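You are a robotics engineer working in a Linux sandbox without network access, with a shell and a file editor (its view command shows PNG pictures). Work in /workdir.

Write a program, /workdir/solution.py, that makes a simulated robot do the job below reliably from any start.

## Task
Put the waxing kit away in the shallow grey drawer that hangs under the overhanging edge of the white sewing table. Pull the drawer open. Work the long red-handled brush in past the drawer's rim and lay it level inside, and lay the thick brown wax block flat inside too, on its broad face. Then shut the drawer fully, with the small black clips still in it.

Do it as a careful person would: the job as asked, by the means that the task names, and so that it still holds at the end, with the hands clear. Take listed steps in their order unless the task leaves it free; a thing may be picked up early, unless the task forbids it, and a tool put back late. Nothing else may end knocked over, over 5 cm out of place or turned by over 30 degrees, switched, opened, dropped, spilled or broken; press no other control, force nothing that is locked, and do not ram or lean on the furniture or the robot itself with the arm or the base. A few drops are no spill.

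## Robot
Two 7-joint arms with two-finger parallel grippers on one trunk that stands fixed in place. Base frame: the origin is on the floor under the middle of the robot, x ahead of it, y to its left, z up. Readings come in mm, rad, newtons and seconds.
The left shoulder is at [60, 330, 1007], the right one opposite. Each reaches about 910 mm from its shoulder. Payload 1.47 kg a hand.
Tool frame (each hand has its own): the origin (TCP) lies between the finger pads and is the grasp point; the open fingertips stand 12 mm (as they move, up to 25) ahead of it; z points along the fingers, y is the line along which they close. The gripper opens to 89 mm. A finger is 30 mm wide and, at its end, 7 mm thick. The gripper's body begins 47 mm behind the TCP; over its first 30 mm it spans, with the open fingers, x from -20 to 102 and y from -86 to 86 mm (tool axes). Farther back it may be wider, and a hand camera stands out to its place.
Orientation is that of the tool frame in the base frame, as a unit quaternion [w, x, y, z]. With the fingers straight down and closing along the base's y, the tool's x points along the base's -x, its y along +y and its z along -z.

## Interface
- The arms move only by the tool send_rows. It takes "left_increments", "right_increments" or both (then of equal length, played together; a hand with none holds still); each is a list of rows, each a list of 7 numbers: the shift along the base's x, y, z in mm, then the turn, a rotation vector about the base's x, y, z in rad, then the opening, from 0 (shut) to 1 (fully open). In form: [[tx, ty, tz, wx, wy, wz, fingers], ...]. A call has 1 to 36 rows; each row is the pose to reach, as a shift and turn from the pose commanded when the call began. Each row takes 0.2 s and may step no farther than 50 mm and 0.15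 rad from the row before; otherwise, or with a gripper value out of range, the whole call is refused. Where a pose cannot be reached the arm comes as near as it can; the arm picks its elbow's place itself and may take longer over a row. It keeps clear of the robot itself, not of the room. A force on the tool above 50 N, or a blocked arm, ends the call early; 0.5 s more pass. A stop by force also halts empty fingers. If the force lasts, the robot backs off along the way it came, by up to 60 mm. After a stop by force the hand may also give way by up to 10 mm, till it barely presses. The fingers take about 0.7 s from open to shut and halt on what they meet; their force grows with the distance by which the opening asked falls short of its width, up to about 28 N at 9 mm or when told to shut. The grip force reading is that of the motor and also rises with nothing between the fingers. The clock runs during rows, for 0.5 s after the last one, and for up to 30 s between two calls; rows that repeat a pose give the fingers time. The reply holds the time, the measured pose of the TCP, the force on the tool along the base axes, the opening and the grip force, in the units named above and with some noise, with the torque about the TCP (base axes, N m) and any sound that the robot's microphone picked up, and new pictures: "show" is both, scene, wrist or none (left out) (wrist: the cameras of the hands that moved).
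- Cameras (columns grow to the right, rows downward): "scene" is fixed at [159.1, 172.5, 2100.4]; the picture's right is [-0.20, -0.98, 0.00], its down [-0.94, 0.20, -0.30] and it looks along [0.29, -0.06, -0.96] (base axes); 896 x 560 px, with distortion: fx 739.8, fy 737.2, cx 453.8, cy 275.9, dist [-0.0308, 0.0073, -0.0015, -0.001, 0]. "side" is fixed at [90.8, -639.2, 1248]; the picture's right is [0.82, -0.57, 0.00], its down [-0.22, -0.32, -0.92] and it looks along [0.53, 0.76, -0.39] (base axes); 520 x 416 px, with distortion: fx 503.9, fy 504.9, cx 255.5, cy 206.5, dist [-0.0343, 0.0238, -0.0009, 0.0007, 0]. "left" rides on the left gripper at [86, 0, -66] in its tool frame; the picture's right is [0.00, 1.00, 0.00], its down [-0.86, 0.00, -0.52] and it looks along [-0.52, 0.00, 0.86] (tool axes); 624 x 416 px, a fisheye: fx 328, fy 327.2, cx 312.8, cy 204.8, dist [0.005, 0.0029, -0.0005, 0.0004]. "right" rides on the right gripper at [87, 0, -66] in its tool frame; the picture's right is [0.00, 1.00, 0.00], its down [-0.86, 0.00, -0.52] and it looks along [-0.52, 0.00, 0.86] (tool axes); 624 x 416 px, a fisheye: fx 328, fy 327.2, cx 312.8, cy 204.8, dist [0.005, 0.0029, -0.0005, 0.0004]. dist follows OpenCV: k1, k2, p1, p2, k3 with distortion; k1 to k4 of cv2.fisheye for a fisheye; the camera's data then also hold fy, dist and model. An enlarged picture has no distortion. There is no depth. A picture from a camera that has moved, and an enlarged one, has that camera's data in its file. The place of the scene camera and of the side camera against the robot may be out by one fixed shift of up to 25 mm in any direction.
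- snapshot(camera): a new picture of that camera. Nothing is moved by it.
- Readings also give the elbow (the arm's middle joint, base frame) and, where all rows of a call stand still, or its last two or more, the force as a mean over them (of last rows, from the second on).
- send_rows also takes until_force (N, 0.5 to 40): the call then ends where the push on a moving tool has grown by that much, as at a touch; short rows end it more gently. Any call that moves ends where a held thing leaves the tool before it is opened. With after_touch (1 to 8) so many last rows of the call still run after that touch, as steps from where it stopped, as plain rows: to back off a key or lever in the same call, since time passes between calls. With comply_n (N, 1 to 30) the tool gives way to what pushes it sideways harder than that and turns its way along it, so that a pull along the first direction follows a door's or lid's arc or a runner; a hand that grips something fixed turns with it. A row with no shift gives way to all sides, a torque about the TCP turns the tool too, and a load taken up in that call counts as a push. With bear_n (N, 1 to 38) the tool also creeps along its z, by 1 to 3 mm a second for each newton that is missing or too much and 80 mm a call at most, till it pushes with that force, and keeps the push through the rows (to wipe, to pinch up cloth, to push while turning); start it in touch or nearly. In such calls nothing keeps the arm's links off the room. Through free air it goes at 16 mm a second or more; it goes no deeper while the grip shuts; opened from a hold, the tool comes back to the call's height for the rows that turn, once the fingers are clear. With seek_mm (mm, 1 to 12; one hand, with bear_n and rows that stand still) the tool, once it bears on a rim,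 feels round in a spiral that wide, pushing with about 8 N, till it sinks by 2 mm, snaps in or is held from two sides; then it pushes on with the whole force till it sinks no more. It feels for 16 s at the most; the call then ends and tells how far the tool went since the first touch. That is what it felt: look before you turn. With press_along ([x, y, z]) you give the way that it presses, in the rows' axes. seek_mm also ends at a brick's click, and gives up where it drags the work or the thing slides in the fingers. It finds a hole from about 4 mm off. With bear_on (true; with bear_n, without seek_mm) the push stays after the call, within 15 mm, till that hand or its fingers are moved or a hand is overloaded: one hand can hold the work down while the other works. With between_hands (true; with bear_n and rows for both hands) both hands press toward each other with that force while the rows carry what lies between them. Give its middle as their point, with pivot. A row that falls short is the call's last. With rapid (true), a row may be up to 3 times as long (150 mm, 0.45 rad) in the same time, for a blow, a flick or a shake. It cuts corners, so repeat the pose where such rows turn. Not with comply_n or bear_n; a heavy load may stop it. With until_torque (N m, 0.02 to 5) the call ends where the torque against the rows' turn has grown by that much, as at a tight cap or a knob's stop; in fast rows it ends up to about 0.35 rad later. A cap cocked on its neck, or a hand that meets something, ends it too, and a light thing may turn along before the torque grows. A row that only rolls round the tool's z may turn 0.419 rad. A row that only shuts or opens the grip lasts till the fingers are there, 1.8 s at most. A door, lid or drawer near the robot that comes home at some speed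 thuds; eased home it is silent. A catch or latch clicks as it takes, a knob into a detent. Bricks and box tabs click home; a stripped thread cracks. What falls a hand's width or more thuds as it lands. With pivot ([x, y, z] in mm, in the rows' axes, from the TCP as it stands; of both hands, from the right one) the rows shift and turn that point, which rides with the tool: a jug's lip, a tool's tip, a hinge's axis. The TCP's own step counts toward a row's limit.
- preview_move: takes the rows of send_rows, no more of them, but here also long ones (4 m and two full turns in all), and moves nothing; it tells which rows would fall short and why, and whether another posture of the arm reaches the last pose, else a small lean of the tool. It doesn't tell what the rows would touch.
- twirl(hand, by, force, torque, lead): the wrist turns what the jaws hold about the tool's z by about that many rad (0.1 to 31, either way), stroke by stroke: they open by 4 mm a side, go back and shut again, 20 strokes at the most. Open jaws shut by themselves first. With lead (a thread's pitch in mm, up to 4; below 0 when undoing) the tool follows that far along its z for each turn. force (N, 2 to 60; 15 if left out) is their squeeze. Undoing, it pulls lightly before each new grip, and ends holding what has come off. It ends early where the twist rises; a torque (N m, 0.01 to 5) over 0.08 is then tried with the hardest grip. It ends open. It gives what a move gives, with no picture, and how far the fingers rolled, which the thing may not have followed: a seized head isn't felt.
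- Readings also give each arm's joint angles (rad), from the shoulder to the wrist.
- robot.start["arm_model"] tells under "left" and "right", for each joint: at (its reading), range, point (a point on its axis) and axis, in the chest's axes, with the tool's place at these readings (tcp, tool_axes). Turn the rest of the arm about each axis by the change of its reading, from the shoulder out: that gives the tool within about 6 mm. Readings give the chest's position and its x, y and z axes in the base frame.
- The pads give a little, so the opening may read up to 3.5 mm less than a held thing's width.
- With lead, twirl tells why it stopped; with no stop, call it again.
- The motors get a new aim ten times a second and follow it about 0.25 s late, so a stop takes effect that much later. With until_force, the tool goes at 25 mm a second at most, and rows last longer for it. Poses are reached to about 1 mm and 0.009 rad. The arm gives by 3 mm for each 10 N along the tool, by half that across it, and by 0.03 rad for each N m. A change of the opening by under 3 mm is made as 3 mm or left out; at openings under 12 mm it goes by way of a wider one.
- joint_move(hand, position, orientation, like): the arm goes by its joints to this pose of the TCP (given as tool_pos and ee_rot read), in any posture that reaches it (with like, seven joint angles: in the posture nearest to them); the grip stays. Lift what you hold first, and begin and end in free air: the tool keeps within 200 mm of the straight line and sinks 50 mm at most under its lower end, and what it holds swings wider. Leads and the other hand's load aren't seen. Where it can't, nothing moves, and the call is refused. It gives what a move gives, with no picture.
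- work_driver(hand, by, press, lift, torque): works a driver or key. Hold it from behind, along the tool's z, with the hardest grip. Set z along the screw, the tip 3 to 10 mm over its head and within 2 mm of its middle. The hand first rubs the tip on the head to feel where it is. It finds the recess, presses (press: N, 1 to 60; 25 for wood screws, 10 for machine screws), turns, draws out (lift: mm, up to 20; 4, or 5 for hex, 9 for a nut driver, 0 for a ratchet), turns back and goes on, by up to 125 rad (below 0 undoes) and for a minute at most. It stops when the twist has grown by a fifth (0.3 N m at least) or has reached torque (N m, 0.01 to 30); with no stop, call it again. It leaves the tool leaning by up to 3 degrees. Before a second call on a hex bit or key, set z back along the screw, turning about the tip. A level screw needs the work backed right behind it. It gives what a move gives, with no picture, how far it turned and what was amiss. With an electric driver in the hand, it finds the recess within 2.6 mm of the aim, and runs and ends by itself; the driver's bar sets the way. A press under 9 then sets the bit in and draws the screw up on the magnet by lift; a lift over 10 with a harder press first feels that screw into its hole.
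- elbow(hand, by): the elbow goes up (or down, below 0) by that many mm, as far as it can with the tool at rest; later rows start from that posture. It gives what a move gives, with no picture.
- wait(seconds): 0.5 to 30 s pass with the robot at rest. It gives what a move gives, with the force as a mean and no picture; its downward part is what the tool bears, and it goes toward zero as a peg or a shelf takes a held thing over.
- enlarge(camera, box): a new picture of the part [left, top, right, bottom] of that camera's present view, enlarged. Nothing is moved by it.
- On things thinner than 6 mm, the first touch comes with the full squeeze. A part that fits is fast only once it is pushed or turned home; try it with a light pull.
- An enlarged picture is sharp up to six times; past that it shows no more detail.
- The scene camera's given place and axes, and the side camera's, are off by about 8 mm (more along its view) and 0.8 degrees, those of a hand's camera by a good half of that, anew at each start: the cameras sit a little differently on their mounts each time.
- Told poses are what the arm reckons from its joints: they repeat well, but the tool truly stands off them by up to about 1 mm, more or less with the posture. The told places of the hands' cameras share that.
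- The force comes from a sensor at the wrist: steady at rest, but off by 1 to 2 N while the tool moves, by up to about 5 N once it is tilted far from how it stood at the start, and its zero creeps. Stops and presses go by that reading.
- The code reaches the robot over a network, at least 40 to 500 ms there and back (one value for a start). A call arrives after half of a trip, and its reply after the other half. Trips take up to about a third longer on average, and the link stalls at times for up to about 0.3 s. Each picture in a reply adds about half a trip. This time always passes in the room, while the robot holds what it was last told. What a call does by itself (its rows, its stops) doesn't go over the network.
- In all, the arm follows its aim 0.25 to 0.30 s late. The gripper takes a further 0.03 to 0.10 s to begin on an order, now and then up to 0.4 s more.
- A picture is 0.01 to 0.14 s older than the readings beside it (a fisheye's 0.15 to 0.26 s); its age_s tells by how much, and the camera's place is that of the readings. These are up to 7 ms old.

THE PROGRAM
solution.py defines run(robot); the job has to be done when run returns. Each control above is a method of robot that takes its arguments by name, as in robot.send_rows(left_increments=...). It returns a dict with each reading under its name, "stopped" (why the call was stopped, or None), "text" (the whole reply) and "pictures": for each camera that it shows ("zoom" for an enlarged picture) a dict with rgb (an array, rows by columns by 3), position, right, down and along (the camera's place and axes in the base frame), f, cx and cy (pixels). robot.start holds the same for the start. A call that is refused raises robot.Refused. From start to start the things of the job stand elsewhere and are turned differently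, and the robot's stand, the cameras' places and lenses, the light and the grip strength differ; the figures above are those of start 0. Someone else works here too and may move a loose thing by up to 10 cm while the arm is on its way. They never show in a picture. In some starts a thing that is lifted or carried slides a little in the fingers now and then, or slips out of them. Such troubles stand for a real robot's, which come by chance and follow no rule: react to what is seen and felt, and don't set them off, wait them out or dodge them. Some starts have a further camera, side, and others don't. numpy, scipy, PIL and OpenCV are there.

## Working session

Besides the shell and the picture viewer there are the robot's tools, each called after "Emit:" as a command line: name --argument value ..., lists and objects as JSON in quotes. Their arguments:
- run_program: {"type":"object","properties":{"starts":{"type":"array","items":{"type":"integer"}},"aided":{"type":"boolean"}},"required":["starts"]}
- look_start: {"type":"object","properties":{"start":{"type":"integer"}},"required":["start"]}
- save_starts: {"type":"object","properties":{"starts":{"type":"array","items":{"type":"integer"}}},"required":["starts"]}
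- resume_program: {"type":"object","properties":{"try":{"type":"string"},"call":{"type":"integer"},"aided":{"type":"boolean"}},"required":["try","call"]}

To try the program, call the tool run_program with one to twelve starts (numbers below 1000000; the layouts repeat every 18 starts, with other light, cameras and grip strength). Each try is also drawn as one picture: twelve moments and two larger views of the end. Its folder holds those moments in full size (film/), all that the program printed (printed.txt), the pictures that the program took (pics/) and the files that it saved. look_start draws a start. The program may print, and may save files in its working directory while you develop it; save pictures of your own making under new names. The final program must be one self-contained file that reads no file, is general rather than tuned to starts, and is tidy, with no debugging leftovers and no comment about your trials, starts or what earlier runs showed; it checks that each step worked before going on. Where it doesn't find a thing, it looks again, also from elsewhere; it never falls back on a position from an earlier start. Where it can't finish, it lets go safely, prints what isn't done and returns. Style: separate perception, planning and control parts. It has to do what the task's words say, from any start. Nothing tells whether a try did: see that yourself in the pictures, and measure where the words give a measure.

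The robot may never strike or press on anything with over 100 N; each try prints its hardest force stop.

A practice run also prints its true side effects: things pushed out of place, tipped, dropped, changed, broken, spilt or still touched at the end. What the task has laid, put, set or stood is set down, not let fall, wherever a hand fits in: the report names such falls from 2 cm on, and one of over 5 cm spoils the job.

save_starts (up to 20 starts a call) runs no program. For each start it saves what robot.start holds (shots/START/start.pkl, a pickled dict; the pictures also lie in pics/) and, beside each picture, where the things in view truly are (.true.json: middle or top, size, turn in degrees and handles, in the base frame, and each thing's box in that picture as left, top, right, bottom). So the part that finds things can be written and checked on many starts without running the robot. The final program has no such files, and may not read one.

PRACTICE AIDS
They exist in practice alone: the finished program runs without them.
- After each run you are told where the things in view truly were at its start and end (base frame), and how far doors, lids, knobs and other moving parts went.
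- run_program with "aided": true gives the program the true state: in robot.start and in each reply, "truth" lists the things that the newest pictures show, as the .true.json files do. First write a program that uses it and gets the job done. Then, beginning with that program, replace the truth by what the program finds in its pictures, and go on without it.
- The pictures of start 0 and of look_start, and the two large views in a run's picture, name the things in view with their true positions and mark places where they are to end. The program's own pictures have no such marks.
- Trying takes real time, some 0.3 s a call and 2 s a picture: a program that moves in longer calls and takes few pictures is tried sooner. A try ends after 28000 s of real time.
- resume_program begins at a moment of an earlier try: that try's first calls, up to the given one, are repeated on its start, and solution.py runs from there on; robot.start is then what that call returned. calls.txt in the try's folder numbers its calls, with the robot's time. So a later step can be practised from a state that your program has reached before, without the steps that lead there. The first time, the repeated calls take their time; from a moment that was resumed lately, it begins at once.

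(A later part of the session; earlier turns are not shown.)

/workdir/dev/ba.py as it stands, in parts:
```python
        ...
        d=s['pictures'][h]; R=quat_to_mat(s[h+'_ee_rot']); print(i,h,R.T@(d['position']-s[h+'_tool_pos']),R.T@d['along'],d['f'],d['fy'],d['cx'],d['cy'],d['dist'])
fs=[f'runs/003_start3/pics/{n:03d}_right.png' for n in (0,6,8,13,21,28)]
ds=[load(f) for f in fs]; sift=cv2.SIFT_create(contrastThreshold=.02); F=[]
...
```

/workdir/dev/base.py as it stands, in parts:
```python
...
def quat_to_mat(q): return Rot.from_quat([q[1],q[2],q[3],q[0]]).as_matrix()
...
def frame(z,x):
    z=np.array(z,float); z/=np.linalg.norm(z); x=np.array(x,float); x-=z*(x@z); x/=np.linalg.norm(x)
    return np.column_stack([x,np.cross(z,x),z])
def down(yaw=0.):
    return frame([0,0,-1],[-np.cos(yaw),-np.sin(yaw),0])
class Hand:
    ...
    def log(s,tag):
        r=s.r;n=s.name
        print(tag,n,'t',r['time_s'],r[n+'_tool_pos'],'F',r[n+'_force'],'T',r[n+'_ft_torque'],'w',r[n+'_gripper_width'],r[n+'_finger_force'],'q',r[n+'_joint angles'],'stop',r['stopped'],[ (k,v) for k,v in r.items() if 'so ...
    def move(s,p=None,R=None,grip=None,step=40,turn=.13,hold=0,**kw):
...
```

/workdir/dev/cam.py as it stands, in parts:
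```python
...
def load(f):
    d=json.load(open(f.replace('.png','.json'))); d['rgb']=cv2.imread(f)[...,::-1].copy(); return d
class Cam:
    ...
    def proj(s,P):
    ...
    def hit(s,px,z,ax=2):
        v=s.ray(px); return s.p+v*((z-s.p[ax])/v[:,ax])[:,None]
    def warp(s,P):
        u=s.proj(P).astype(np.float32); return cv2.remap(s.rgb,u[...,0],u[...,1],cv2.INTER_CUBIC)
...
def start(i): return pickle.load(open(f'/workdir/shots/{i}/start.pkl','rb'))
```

```bash
cd /workdir; cat > dev/fing.py <<'E'
import sys; sys.path.insert(0,'dev')
from cam import *
from base import quat_to_mat
from scipy.optimize import least_squares
from scipy.ndimage import map_coordinates, gaussian_filter
np.set_printoptions(precision=2,suppress=True,linewidth=160)
D=[]
for i in range(54):
    s=start(i)
    for h in('left','right'):
        d=dict(s['pictures'][h]); R=quat_to_mat(s[h+'_ee_rot'])
        d['position']=R.T@(d['position']-s[h+'_tool_pos'])
        for k in('right','down','along'): d[k]=R.T@d[k]
        d['w']=s[h+'_gripper_width']; D.append(d)
print(np.mean([d['position'] for d in D],0),np.std([d['position'] for d in D],0),set(d['f'] for d in D),set(d['w'] for d in D),np.mean([d['along'] for d in D],0)*100)
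# start, end, outward
E=np.array([[[16,46.5,12],[16,49.5,12],[0,0,1]],[[10,44.4,11.5],[-11,44.4,11.5],[0,0,1]],[[-15,44.4,6],[-15,44.4,-20],[-1,0,0]],[[16,51,9],[16,51,1],[0,1,0]],[[16,52,-5],[16,52,-19],[0,1,0]]],float)
N=[4,12,12,5,8]
def model(E):
    P=[];T=[];O=[];I=[]
    for sg in(1,-1):
        for k,((a,b,o),n) in enumerate(zip(E*[1,sg,1],N)):
            P+=list(np.linspace(a,b,n)); T+=[(b-a)/np.linalg.norm(b-a)]*n; O+=[o]*n; I+=[k]*n
    return map(np.array,(P,T,O,I))
def fit(d,E):
    P,T,O,I=model(E); g=np.minimum(d['rgb'].astype(np.float32).mean(2),255); g1=gaussian_filter(g,.7); g2=gaussian_filter(np.log(np.clip(g,40,140)),1.5)
    c=Cam(d); u=c.proj(P); t=c.proj(P+T*.1)-u; n=np.c_[-t[:,1],t[:,0]]; n/=np.linalg.norm(n,axis=1,keepdims=True)
    so=np.sum(n*(c.proj(P+O*.1)-u),1)*10; n*=np.sign(so)[:,None]
    S=lambda im,q: map_coordinates(im,[q[...,1],q[...,0]],order=1,mode='nearest')
    G=np.stack(np.meshgrid(np.arange(-9,9.1,.75),np.arange(-9,9.1,.75),np.arange(-12,12.1,1.5)),-1).reshape(-1,3)
    q=c.proj(P[None]-(G@c.R.T)[:,None]); x=np.r_[G[np.argmax((S(g2,q+2*n)-S(g2,q-2*n)).sum(1))],0,0,0]
    for it in range(2):
        u=Cam(d,x).proj(P); o=np.arange(-3,3.01,.1); q=u[:,None]+o[None,:,None]*n[:,None]
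        e=S(g1,q+n[:,None]*.8)-S(g1,q-n[:,None]*.8); w=np.maximum(e-.6*e.max(1,keepdims=True),0)+1e-9; tgt=u+n*((w*o).sum(1)/w.sum(1))[:,None]; ok=e.max(1)>8
        r=least_squares(lambda x:np.r_[np.sum((Cam(d,x).proj(P)-tgt)*n,1)*ok,x[3:]/.0046*.5],x,loss='soft_l1',f_scale=.4,x_scale=[1,1,1,.005,.005,.005]); x=r.x
    off=-r.fun[:len(P)]/abs(so); raw=np.sum((tgt-c.proj(P))*n,1)/abs(so)
    return x,[np.median(off[I==k]) for k in range(len(E))],np.median(abs(r.fun)),[np.mean(raw[I==k]) for k in range(len(E))]
for it in range(3):
    R=[fit(d,E) for d in D]; X=np.array([r[0] for r in R])*[1,1,1,57.3,57.3,57.3]; off=np.median([r[1] for r in R],0)
    print('mean',X.mean(0),'std',X.std(0),'off',off,'raw',np.mean([r[3] for r in R],0),'res',np.percentile([r[2] for r in R],[50,90,100]),'s3',X[7])
    E[:,:2]+=(E[:,2]*off[:,None])[:,None]
print(E[:,:2].reshape(5,6)); print(abs(X).max(0))
pos=np.array([d['position'] for d in D]); tp=np.array([Cam(d,r[0]).p for d,r in zip(D,R)]); print(tp.mean(0),[np.polyfit(pos[:,k],tp[:,k],1)[0].round(2) for k in range(3)])
np.save('dev/X.npy',np.array([r[0] for r in R]))
E
time python3 dev/fing.py
```

```text
[ 86.44   0.   -65.82] [0.7  0.72 0.64] {328.0} {88.8, 89.0, 88.7, 88.9} [-51.71  -0.    85.59]
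mean [ 0.25  0.5  -0.02  0.14  0.08  0.04] std [1.8  2.41 5.52 0.43 0.58 0.33] off [-1.39  0.19 -0.3   0.06 -0.  ] raw [-1.06  0.1  -0.64  0.32  0.21] res [0.31 0.46 0.63] s3 [-0.43 -1.11  3.84 -0.39 -0.12 -0.01]
mean [0.21 0.34 0.06 0.09 0.09 0.02] std [2.   2.46 5.49 0.39 0.5  0.32] off [-0.14  0.09 -0.08  0.05  0.01] raw [-0.   -0.08 -0.35  0.26  0.21] res [0.21 0.27 0.39] s3 [-0.38 -1.18  3.91 -0.36 -0.14  0.02]
mean [0.22 0.41 0.04 0.14 0.09 0.02] std [2.05 2.45 5.5  0.4  0.49 0.31] off [-0.01  0.   -0.01  0.01 -0.01] raw [ 0.13 -0.17 -0.28  0.22  0.2 ] res [0.15 0.24 0.37] s3 [-0.38 -1.16  3.9  -0.35 -0.14  0.02]
[[ 16.    46.5   10.46  16.    49.5   10.46]
 [ 10.    44.4   11.78 -11.    44.4   11.78]
 [-14.61  44.4    6.   -14.61  44.4  -20.  ]
 [ 16.    51.12   9.    16.    51.12   1.  ]
 [ 16.    52.    -5.    16.    52.   -19.  ]]
[ 5.74  7.49 12.46  1.35  1.74  0.74]
[ 86.07   0.22 -66.01] [np.float64(-1.12), np.float64(-0.1), np.float64(-1.16)]
real	0m40.480s
user	0m37.256s
sys	0m3.291s
```

```bash
cd /workdir; cat > dev/meas.py <<'E'
import sys; sys.path.insert(0,'dev')
from cam import *
corr=np.r_[-1.0,-1.8,4.3,np.radians([-.68,.2,.3])]
def segs(o,P):
    hx,hy=605-o,-50; S=[]
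    fx,fw,fz0,fz1,ft,iw,rim,ix,hw,ex,ez=P
    def rect(pts): 
        for a,b in zip(pts,pts[1:]+pts[:1]): S.append((a,b))
    rect([(hx+fx,hy-fw,fz0),(hx+fx,hy+fw,fz0),(hx+fx,hy+fw,fz1),(hx+fx,hy-fw,fz1)])
    S.append(((hx+fx+ft,hy-fw,fz1),(hx+fx+ft,hy+fw,fz1)))
    if o:
        for z in(711,rim): rect([(hx+ix,hy-iw,z),(hx+ix,hy+iw,z),(hx+300,hy+iw,z),(hx+300,hy-iw,z)])
    rect([(hx,hy-hw,740),(hx,hy+hw,740),(hx+fx,hy+hw,740),(hx+fx,hy-hw,740)])
    for z in(820,ez): S.append(((605+ex,-400,z),(605+ex,400,z)))
    return S
P=eval(sys.argv[1]); ims=[]
for n,o in eval(sys.argv[2]):
    c=Cam(load(f'runs/003_start3/pics/{n:03d}_right.png'),corr); K=1.5
    im=cv2.resize(c.rgb[...,::-1],None,fx=K,fy=K,interpolation=cv2.INTER_CUBIC)
    for a,b in segs(o,P):
        L=np.linalg.norm(np.subtract(a,b))
        for u in c.proj(np.linspace(a,b,int(L/5)+2)):
            u=np.round((u+.5)*K-.5).astype(int)
            if 0<=u[0]<im.shape[1] and 0<=u[1]<im.shape[0]: im[u[1],u[0]-1:u[0]+1]=(0,0,255)
    ims.append(im)
cv2.imwrite('pics/a.png',np.vstack([np.hstack(ims[i:i+2]) for i in range(0,len(ims),2)]))
E
python3 dev/meas.py "35,165,700,775,8,147,770,45,55,20,785" "[(55,231.7),(60,231.7),(62,231.7),(37,0)]"
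```

```text
(no output)
```

View /workdir/pics/a.png

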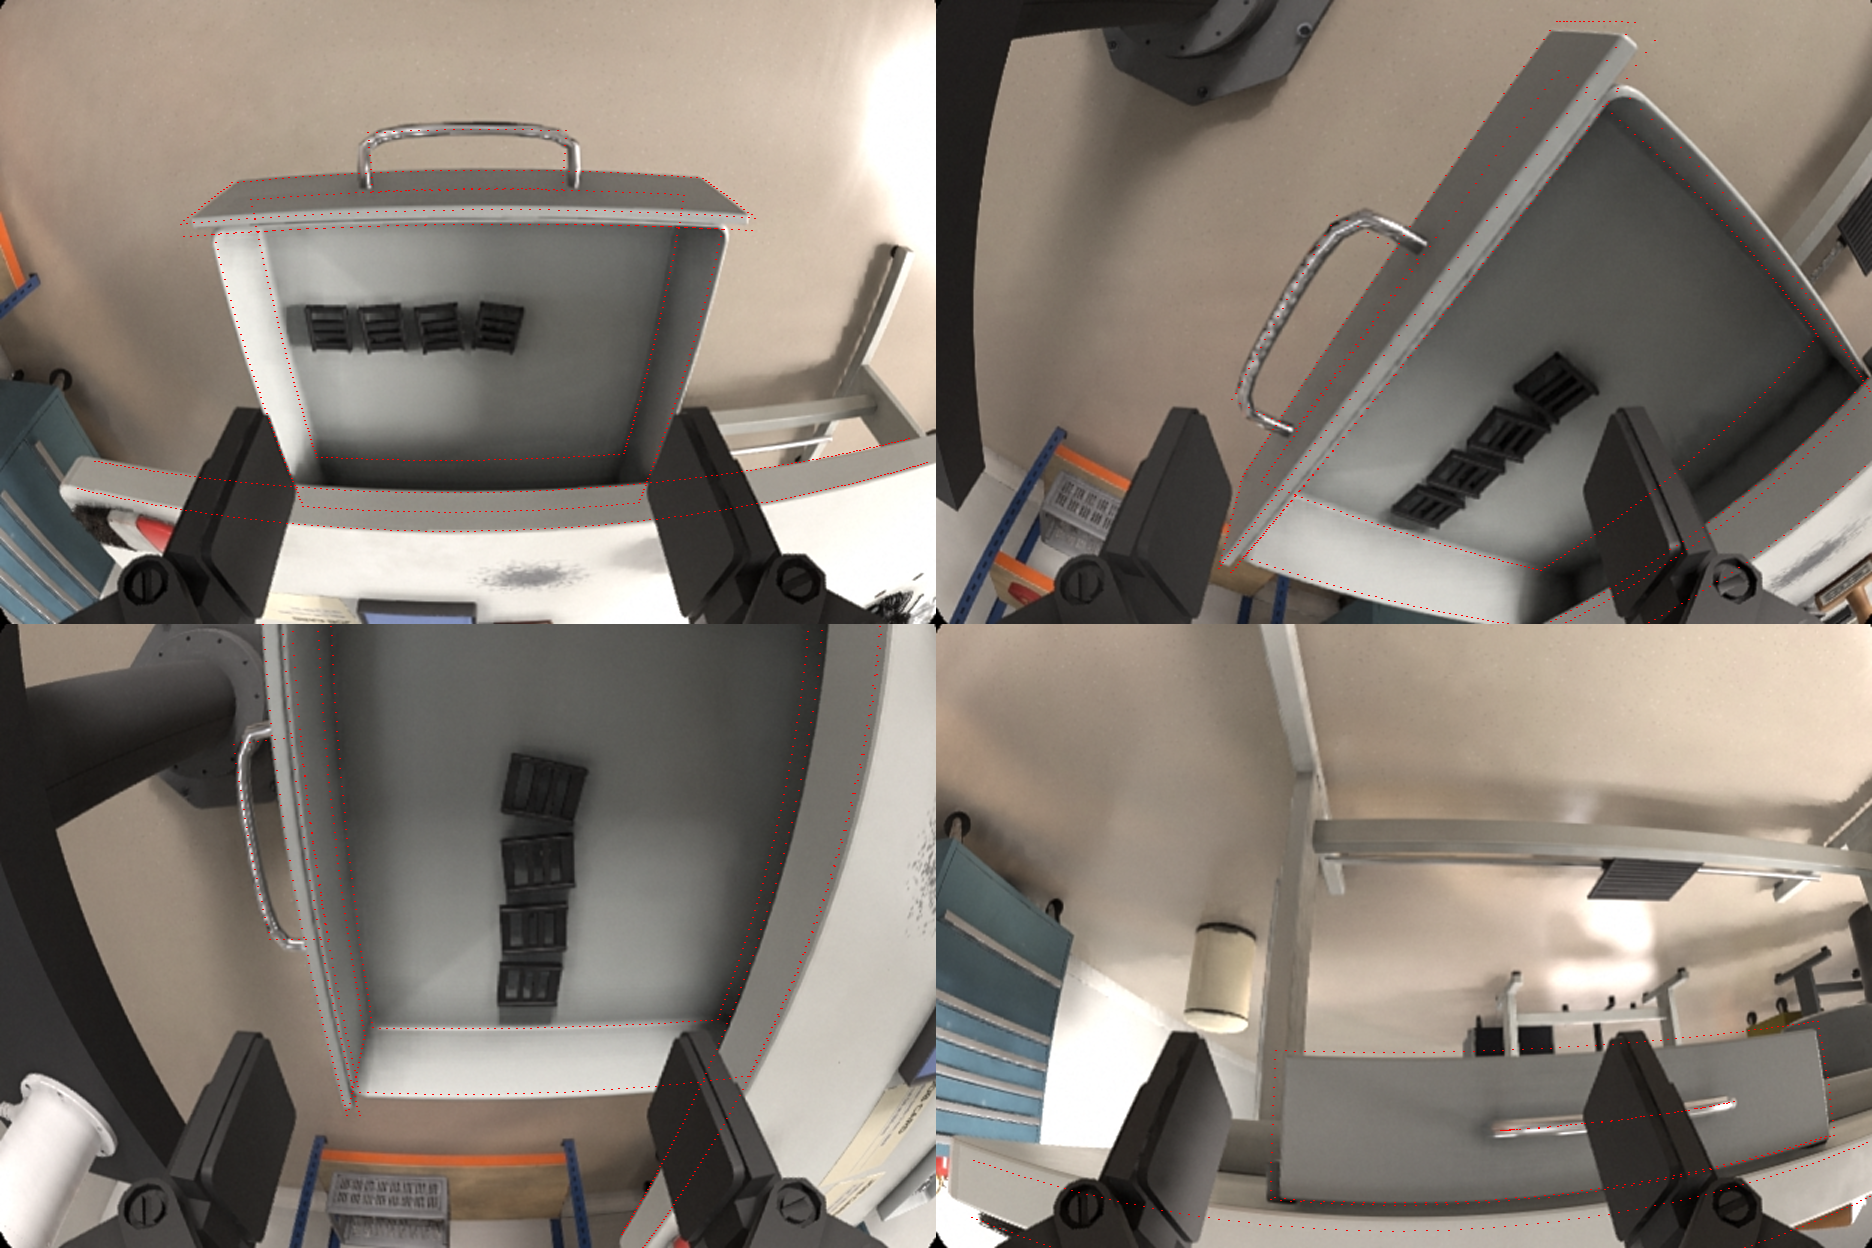

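```bash
cd /workdir; cat > dev/t.py <<'E'
import sys; sys.path.insert(0,'dev')
from cam import *
np.set_printoptions(precision=1,suppress=True,linewidth=160)
corr=np.r_[-1.0,-1.8,4.3,np.radians([-.68,.2,.3])]
# plate corners in scene pictures (front-left top, front-left bottom)
obs={1:[(1185-896,82)],7:[(1218-896,178)],12:[(155,156)],9:[(1371-896,622-560)],15:[(1264-896,592-560)]}
A=[];b=[]
for i,p in obs.items():
    c=Cam(start(i)['pictures']['scene']); print(i,c.hit(p,740),c.hit(p,735))
c=Cam(start(0)['pictures']['scene']); print(c.hit([(806,431),(294,546)],740))
c=Cam(start(9)['pictures']['scene']); print(c.hit([(1053-896,913-560),(951-896,824-560)],740), c.hit([(1060-896,926-560)],160,0),c.hit([(1143-896,687-560)],740))
c=Cam(start(6)['pictures']['scene']); print(c.hit([(243,421),(45,380)],740))
ims=[]
for n in (21,8,13):
    c=Cam(load(f'runs/003_start3/pics/{n:03d}_right.png'),corr); a=np.radians(-83)
    U,V=np.meshgrid(np.arange(-125,125,.2),np.arange(-35,35,.2))
    im=c.warp(np.stack([667+U*np.cos(a)-V*np.sin(a),-316+U*np.sin(a)+V*np.cos(a),U*0+828.5],-1))
    red=(im[...,0].astype(int)-im[...,1])>50
    if n==21: print([(u,round(red[:,(u+125)*5].sum()*.2,1)) for u in range(-112,25,4)])
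    im[:,25::50]//=2; im[25::50]//=2; ims.append(im)
c=Cam(start(15)['pictures']['scene']); a=np.radians(-79)
im=c.warp(np.stack([642+U*np.cos(a)-V*np.sin(a),-106+U*np.sin(a)+V*np.cos(a),U*0+828.5],-1));im[:,25::50]//=2; im[25::50]//=2; ims[1]=im
cv2.imwrite('pics/a.png',np.vstack(ims)[...,::-1])
E
python3 dev/t.py | sed 's/np.float64//g'
```

```text
1 [[157.2 509.4 740. ]] [[155.1 518.  735. ]]
7 [[146.9 463.8 740. ]] [[144.3 474.1 735. ]]
12 [[153.  455.2 740. ]] [[152.2 462.5 735. ]]
9 [[142.1 487.8 740. ]] [[138.8 492.4 735. ]]
15 [[132.3 528.1 740. ]] [[129.5 535.1 735. ]]
[[ 148.4 -481.7  740. ]
 [ 144.7  459.   740. ]]
[[ 151.2 -440.8  740. ]
 [-147.4 -438.9  740. ]] [[ 160.  -446.3  707.7]] [[-118.2   28.6  740. ]]
[[ 154.8 -460.1  740. ]
 [-152.8 -450.7  740. ]]
[(-112, (13.6)), (-108, (24.0)), (-104, (21.0)), (-100, (29.2)), (-96, (30.0)), (-92, (30.8)), (-88, (31.4)), (-84, (31.4)), (-80, (31.6)), (-76, (31.2)), (-72, (30.6)), (-68, (29.6)), (-64, (28.8)), (-60, (27.4)), (-56, (25.8)), (-52, (24.6)), (-48, (23.4)), (-44, (22.8)), (-40, (22.0)), (-36, (21.2)), (-32, (21.2)), (-28, (22.4)), (-24, (24.4)), (-20, (27.4)), (-16, (30.8)), (-12, (34.4)), (-8, (37.8)), (-4, (40.8)), (0, (43.0)), (4, (44.8)), (8, (46.8)), (12, (48.2)), (16, (34.6)), (20, (0.0)), (24, (0.0))]
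```

View /workdir/pics/a.png

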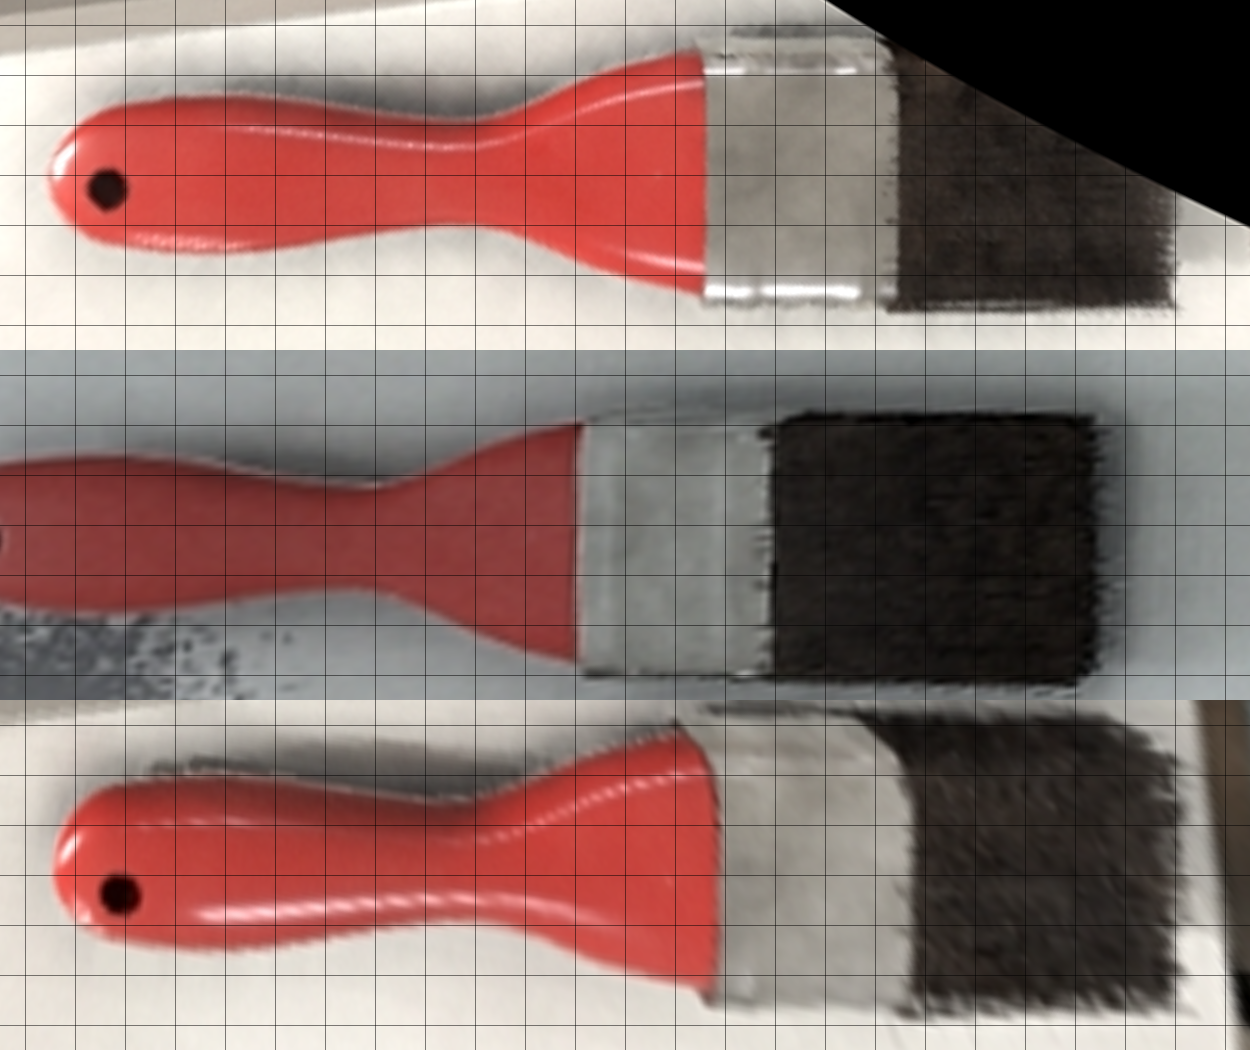

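```bash
cd /workdir; cat dev/base.py > solution.py; cat >> solution.py <<'E'
def run(robot):
    L,Rr=Hand(robot,'left'),Hand(robot,'right')
    L.move([300,500,1150],down(1.2))
    c=robot.start['pictures']['scene']; p=np.array([450,-130,980.])
    x=c['position']-(p+[0,0,50]); x/=np.linalg.norm(x)
    z=np.array([0,0,-1.]); z-=x*(z@x)
    def shot(G):
        q=Rr.p-50*G[:,2]-c['position']; u=c['cx']+c['f']*(q@c['right'])/(q@c['along']); v=c['cy']+c['f']*(q@c['down'])/(q@c['along'])
        robot.enlarge(camera='scene',box=[int(u-120),int(v-120),int(u+120),int(v+120)]); print('POSE',Rr.p.tolist(),Rr.R.tolist(),Rr.r['right_gripper_width'])
    Rr.move(p,down(-1.57))
    G=frame(z,-x)
    for g in (1,.62,.36,.1):
        Rr.move(p,G,grip=g,hold=4); shot(G)
    Rr.move(p,down(-1.57)); Rr.move(p,down(-3.1))
    G=frame(z,[1,0,0]); Rr.move(p,G,grip=.36,hold=4); shot(G)
E
```

```text
(no output)
```

Emit:
run_program --starts '[7]' --aided true

```text
start 7: the program ran to its end; ended at 25 s after 14 calls; force stops 0; side effects: none; picture: runs/006_start7/film.png
truly, at the start (base frame, mm): sewing table drawer middle [710.0, -100.0, 727.0], slid to 0.0 (shut 0.0, open 240.0); paint brush middle [639.0, -178.0, 828.0], turned -99.0 degrees; leather wax block middle [705.0, 131.0, 831.0], turned 148.0 degrees; ink pad middle [775.0, -150.0, 828.0], turned -90.0 degrees; draw cord job card middle [752.0, -283.0, 820.0], turned -84.0 degrees; rubber stamp middle [770.0, -50.0, 859.0], turned -90.0 degrees
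truly, at the end (base frame, mm): sewing table drawer middle [710.0, -100.0, 727.0], slid to 0.0 (shut 0.0, open 240.0); paint brush middle [639.0, -178.0, 828.0], turned -99.0 degrees; leather wax block middle [705.0, 131.0, 831.0], turned 148.0 degrees; ink pad middle [775.0, -150.0, 828.0], turned -90.0 degrees; rubber stamp middle [770.0, -50.0, 859.0], turned -90.0 degrees; draw cord job card middle [752.0, -283.0, 820.0], turned -84.0 degrees
truly, parts that move: sewing table drawer slides from 0 (shut) to 240 (open) mm: 0 at the start, 0 to 0 on the way, 0 at the end
0.469, 2.018, -0.298, 1.745, -2.189] stop None []
move right t 6.9 [450.0, -129.4, 979.8] F [-0.2, 0.5, 0.2] T [-0.06, -0.03, 0.0] w 88.8 0.0 q [1.199, -0.145, -0.688, 2.126, -0.106, 1.129, -1.009] stop None []
move right t 9.4 [449.9, -130.4, 980.4] F [-1.3, 0.8, -0.2] T [-0.12, -0.18, 0.09] w 88.8 0.0 q [1.237, 0.101, -0.599, 1.911, -0.311, 1.421, -0.88] stop None []
POSE [449.9, -130.4, 980.4] [[-0.02832134242223382, 0.9995551516932724, 0.009348812055089195], [0.9009967601048041, 0.029576914272232982, -0.4328164096043249], [-0.43290038097008915, -0.0038346923699017765, -0.9014336111386015]] 88.8
move right t 11.6 [449.8, -130.5, 979.3] F [-1.4, 0.7, -0.1] T [-0.1, -0.2, 0.09] w 54.7 0.1 q [1.236, 0.11, -0.599, 1.906, -0.311, 1.426, -0.871] stop None []
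POSE [449.8, -130.5, 979.3] [[-0.020340142723102216, 0.9997739317273817, 0.006193870548905744], [0.8967028042468825, 0.020982336665672875, -0.4421355249285285], [-0.4421655339912654, -0.0034390385896540254, -0.8969268719153184]] 54.7
move right t 14.0 [450.5, -129.5, 980.4] F [-1.4, 0.4, 0.1] T [-0.04, -0.18, 0.09] w 32.0 0.1 q [1.237, 0.098, -0.597, 1.915, -0.318, 1.414, -0.871] stop None []
POSE [450.5, -129.5, 980.4] [[-0.026105882517532628, 0.9994783620167607, 0.019012805113251374], [0.9004031202345575, 0.03177195026651483, -0.4338948769553931], [-0.43427261480532525, 0.005791980365626281, -0.9007628705678262]] 32.0
move right t 16.3 [449.6, -129.6, 980.2] F [-1.4, 0.6, 0.3] T [-0.05, -0.18, 0.09] w 8.0 0.0 q [1.236, 0.105, -0.597, 1.908, -0.307, 1.424, -0.873] stop None []
POSE [449.6, -129.6, 980.2] [[-0.02035888404930898, 0.9997741233286621, 0.006100669034707018], [0.9006042700685422, 0.020988540257019562, -0.4341329634019824], [-0.43416294703092095, -0.003344174080951806, -0.9008281478312837]] 8.0
move right t 18.4 [449.6, -129.6, 979.5] F [-0.5, 0.3, 0.3] T [-0.04, -0.06, 0.01] w 8.0 0.1 q [1.253, -0.152, -0.74, 2.126, -0.113, 1.131, -1.014] stop None []
move right t 21.6 [450.5, -131.0, 980.2] F [-0.4, 0.0, 0.2] T [0.0, -0.05, 0.0] w 8.0 0.1 q [1.065, -0.133, -0.567, 2.126, -0.079, 1.129, 0.501] stop None []
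move right t 24.0 [449.8, -129.4, 980.3] F [-1.2, 0.7, 0.0] T [-0.1, -0.16, 0.08] w 32.0 0.1 q [1.112, 0.093, -0.464, 1.913, -0.326, 1.422, 0.733] stop None []
POSE [449.8, -129.4, 980.3] [[0.9998940431244483, 0.0007776834828224911, 0.014536083813887749], [0.007019143208714053, -0.9005744661922597, -0.43464509944452606], [0.012752809606490159, 0.43470107666179864, -0.9004845028073574]] 32.0
```

```bash
cd /workdir; cat > dev/t.py <<'E'
import sys,re; sys.path.insert(0,'dev')
from cam import *
d=sorted(glob.glob('runs/*start7'))[-1]
L=[l for l in open(d+'/printed.txt') if l.startswith('POSE')]; ims=[]
for k,(l,f) in enumerate(zip(L,sorted(glob.glob(d+'/pics/*zoom.png')))):
    v=np.array([float(x) for x in re.findall(r'-?\d+\.?\d*(?:e-?\d+)?',l)]); p,R,w=v[:3],v[3:12].reshape(3,3),v[12]
    U,V=np.meshgrid(np.arange(-120,120,.4),np.arange(-160,60,.4))
    im=Cam(load(f)).warp(p+U[...,None]*R[:,1 if k<4 else 0]+V[...,None]*R[:,2])
    im=(255*(im/255.)**.6).astype(np.uint8); im[:,::25,1:]//=2; im[::25,:,1:]//=2; im[400]=(0,0,255); im[:,300]=(0,0,255)
    cv2.putText(im,str(w),(5,20),0,.7,(255,255,0),2); ims.append(im)
ims.append(ims[0]*0)
cv2.imwrite('pics/a.png',np.vstack([np.hstack(ims[:3]),np.hstack(ims[3:])])[...,::-1])
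E
python3 dev/t.py
```

```text
(no output)
```

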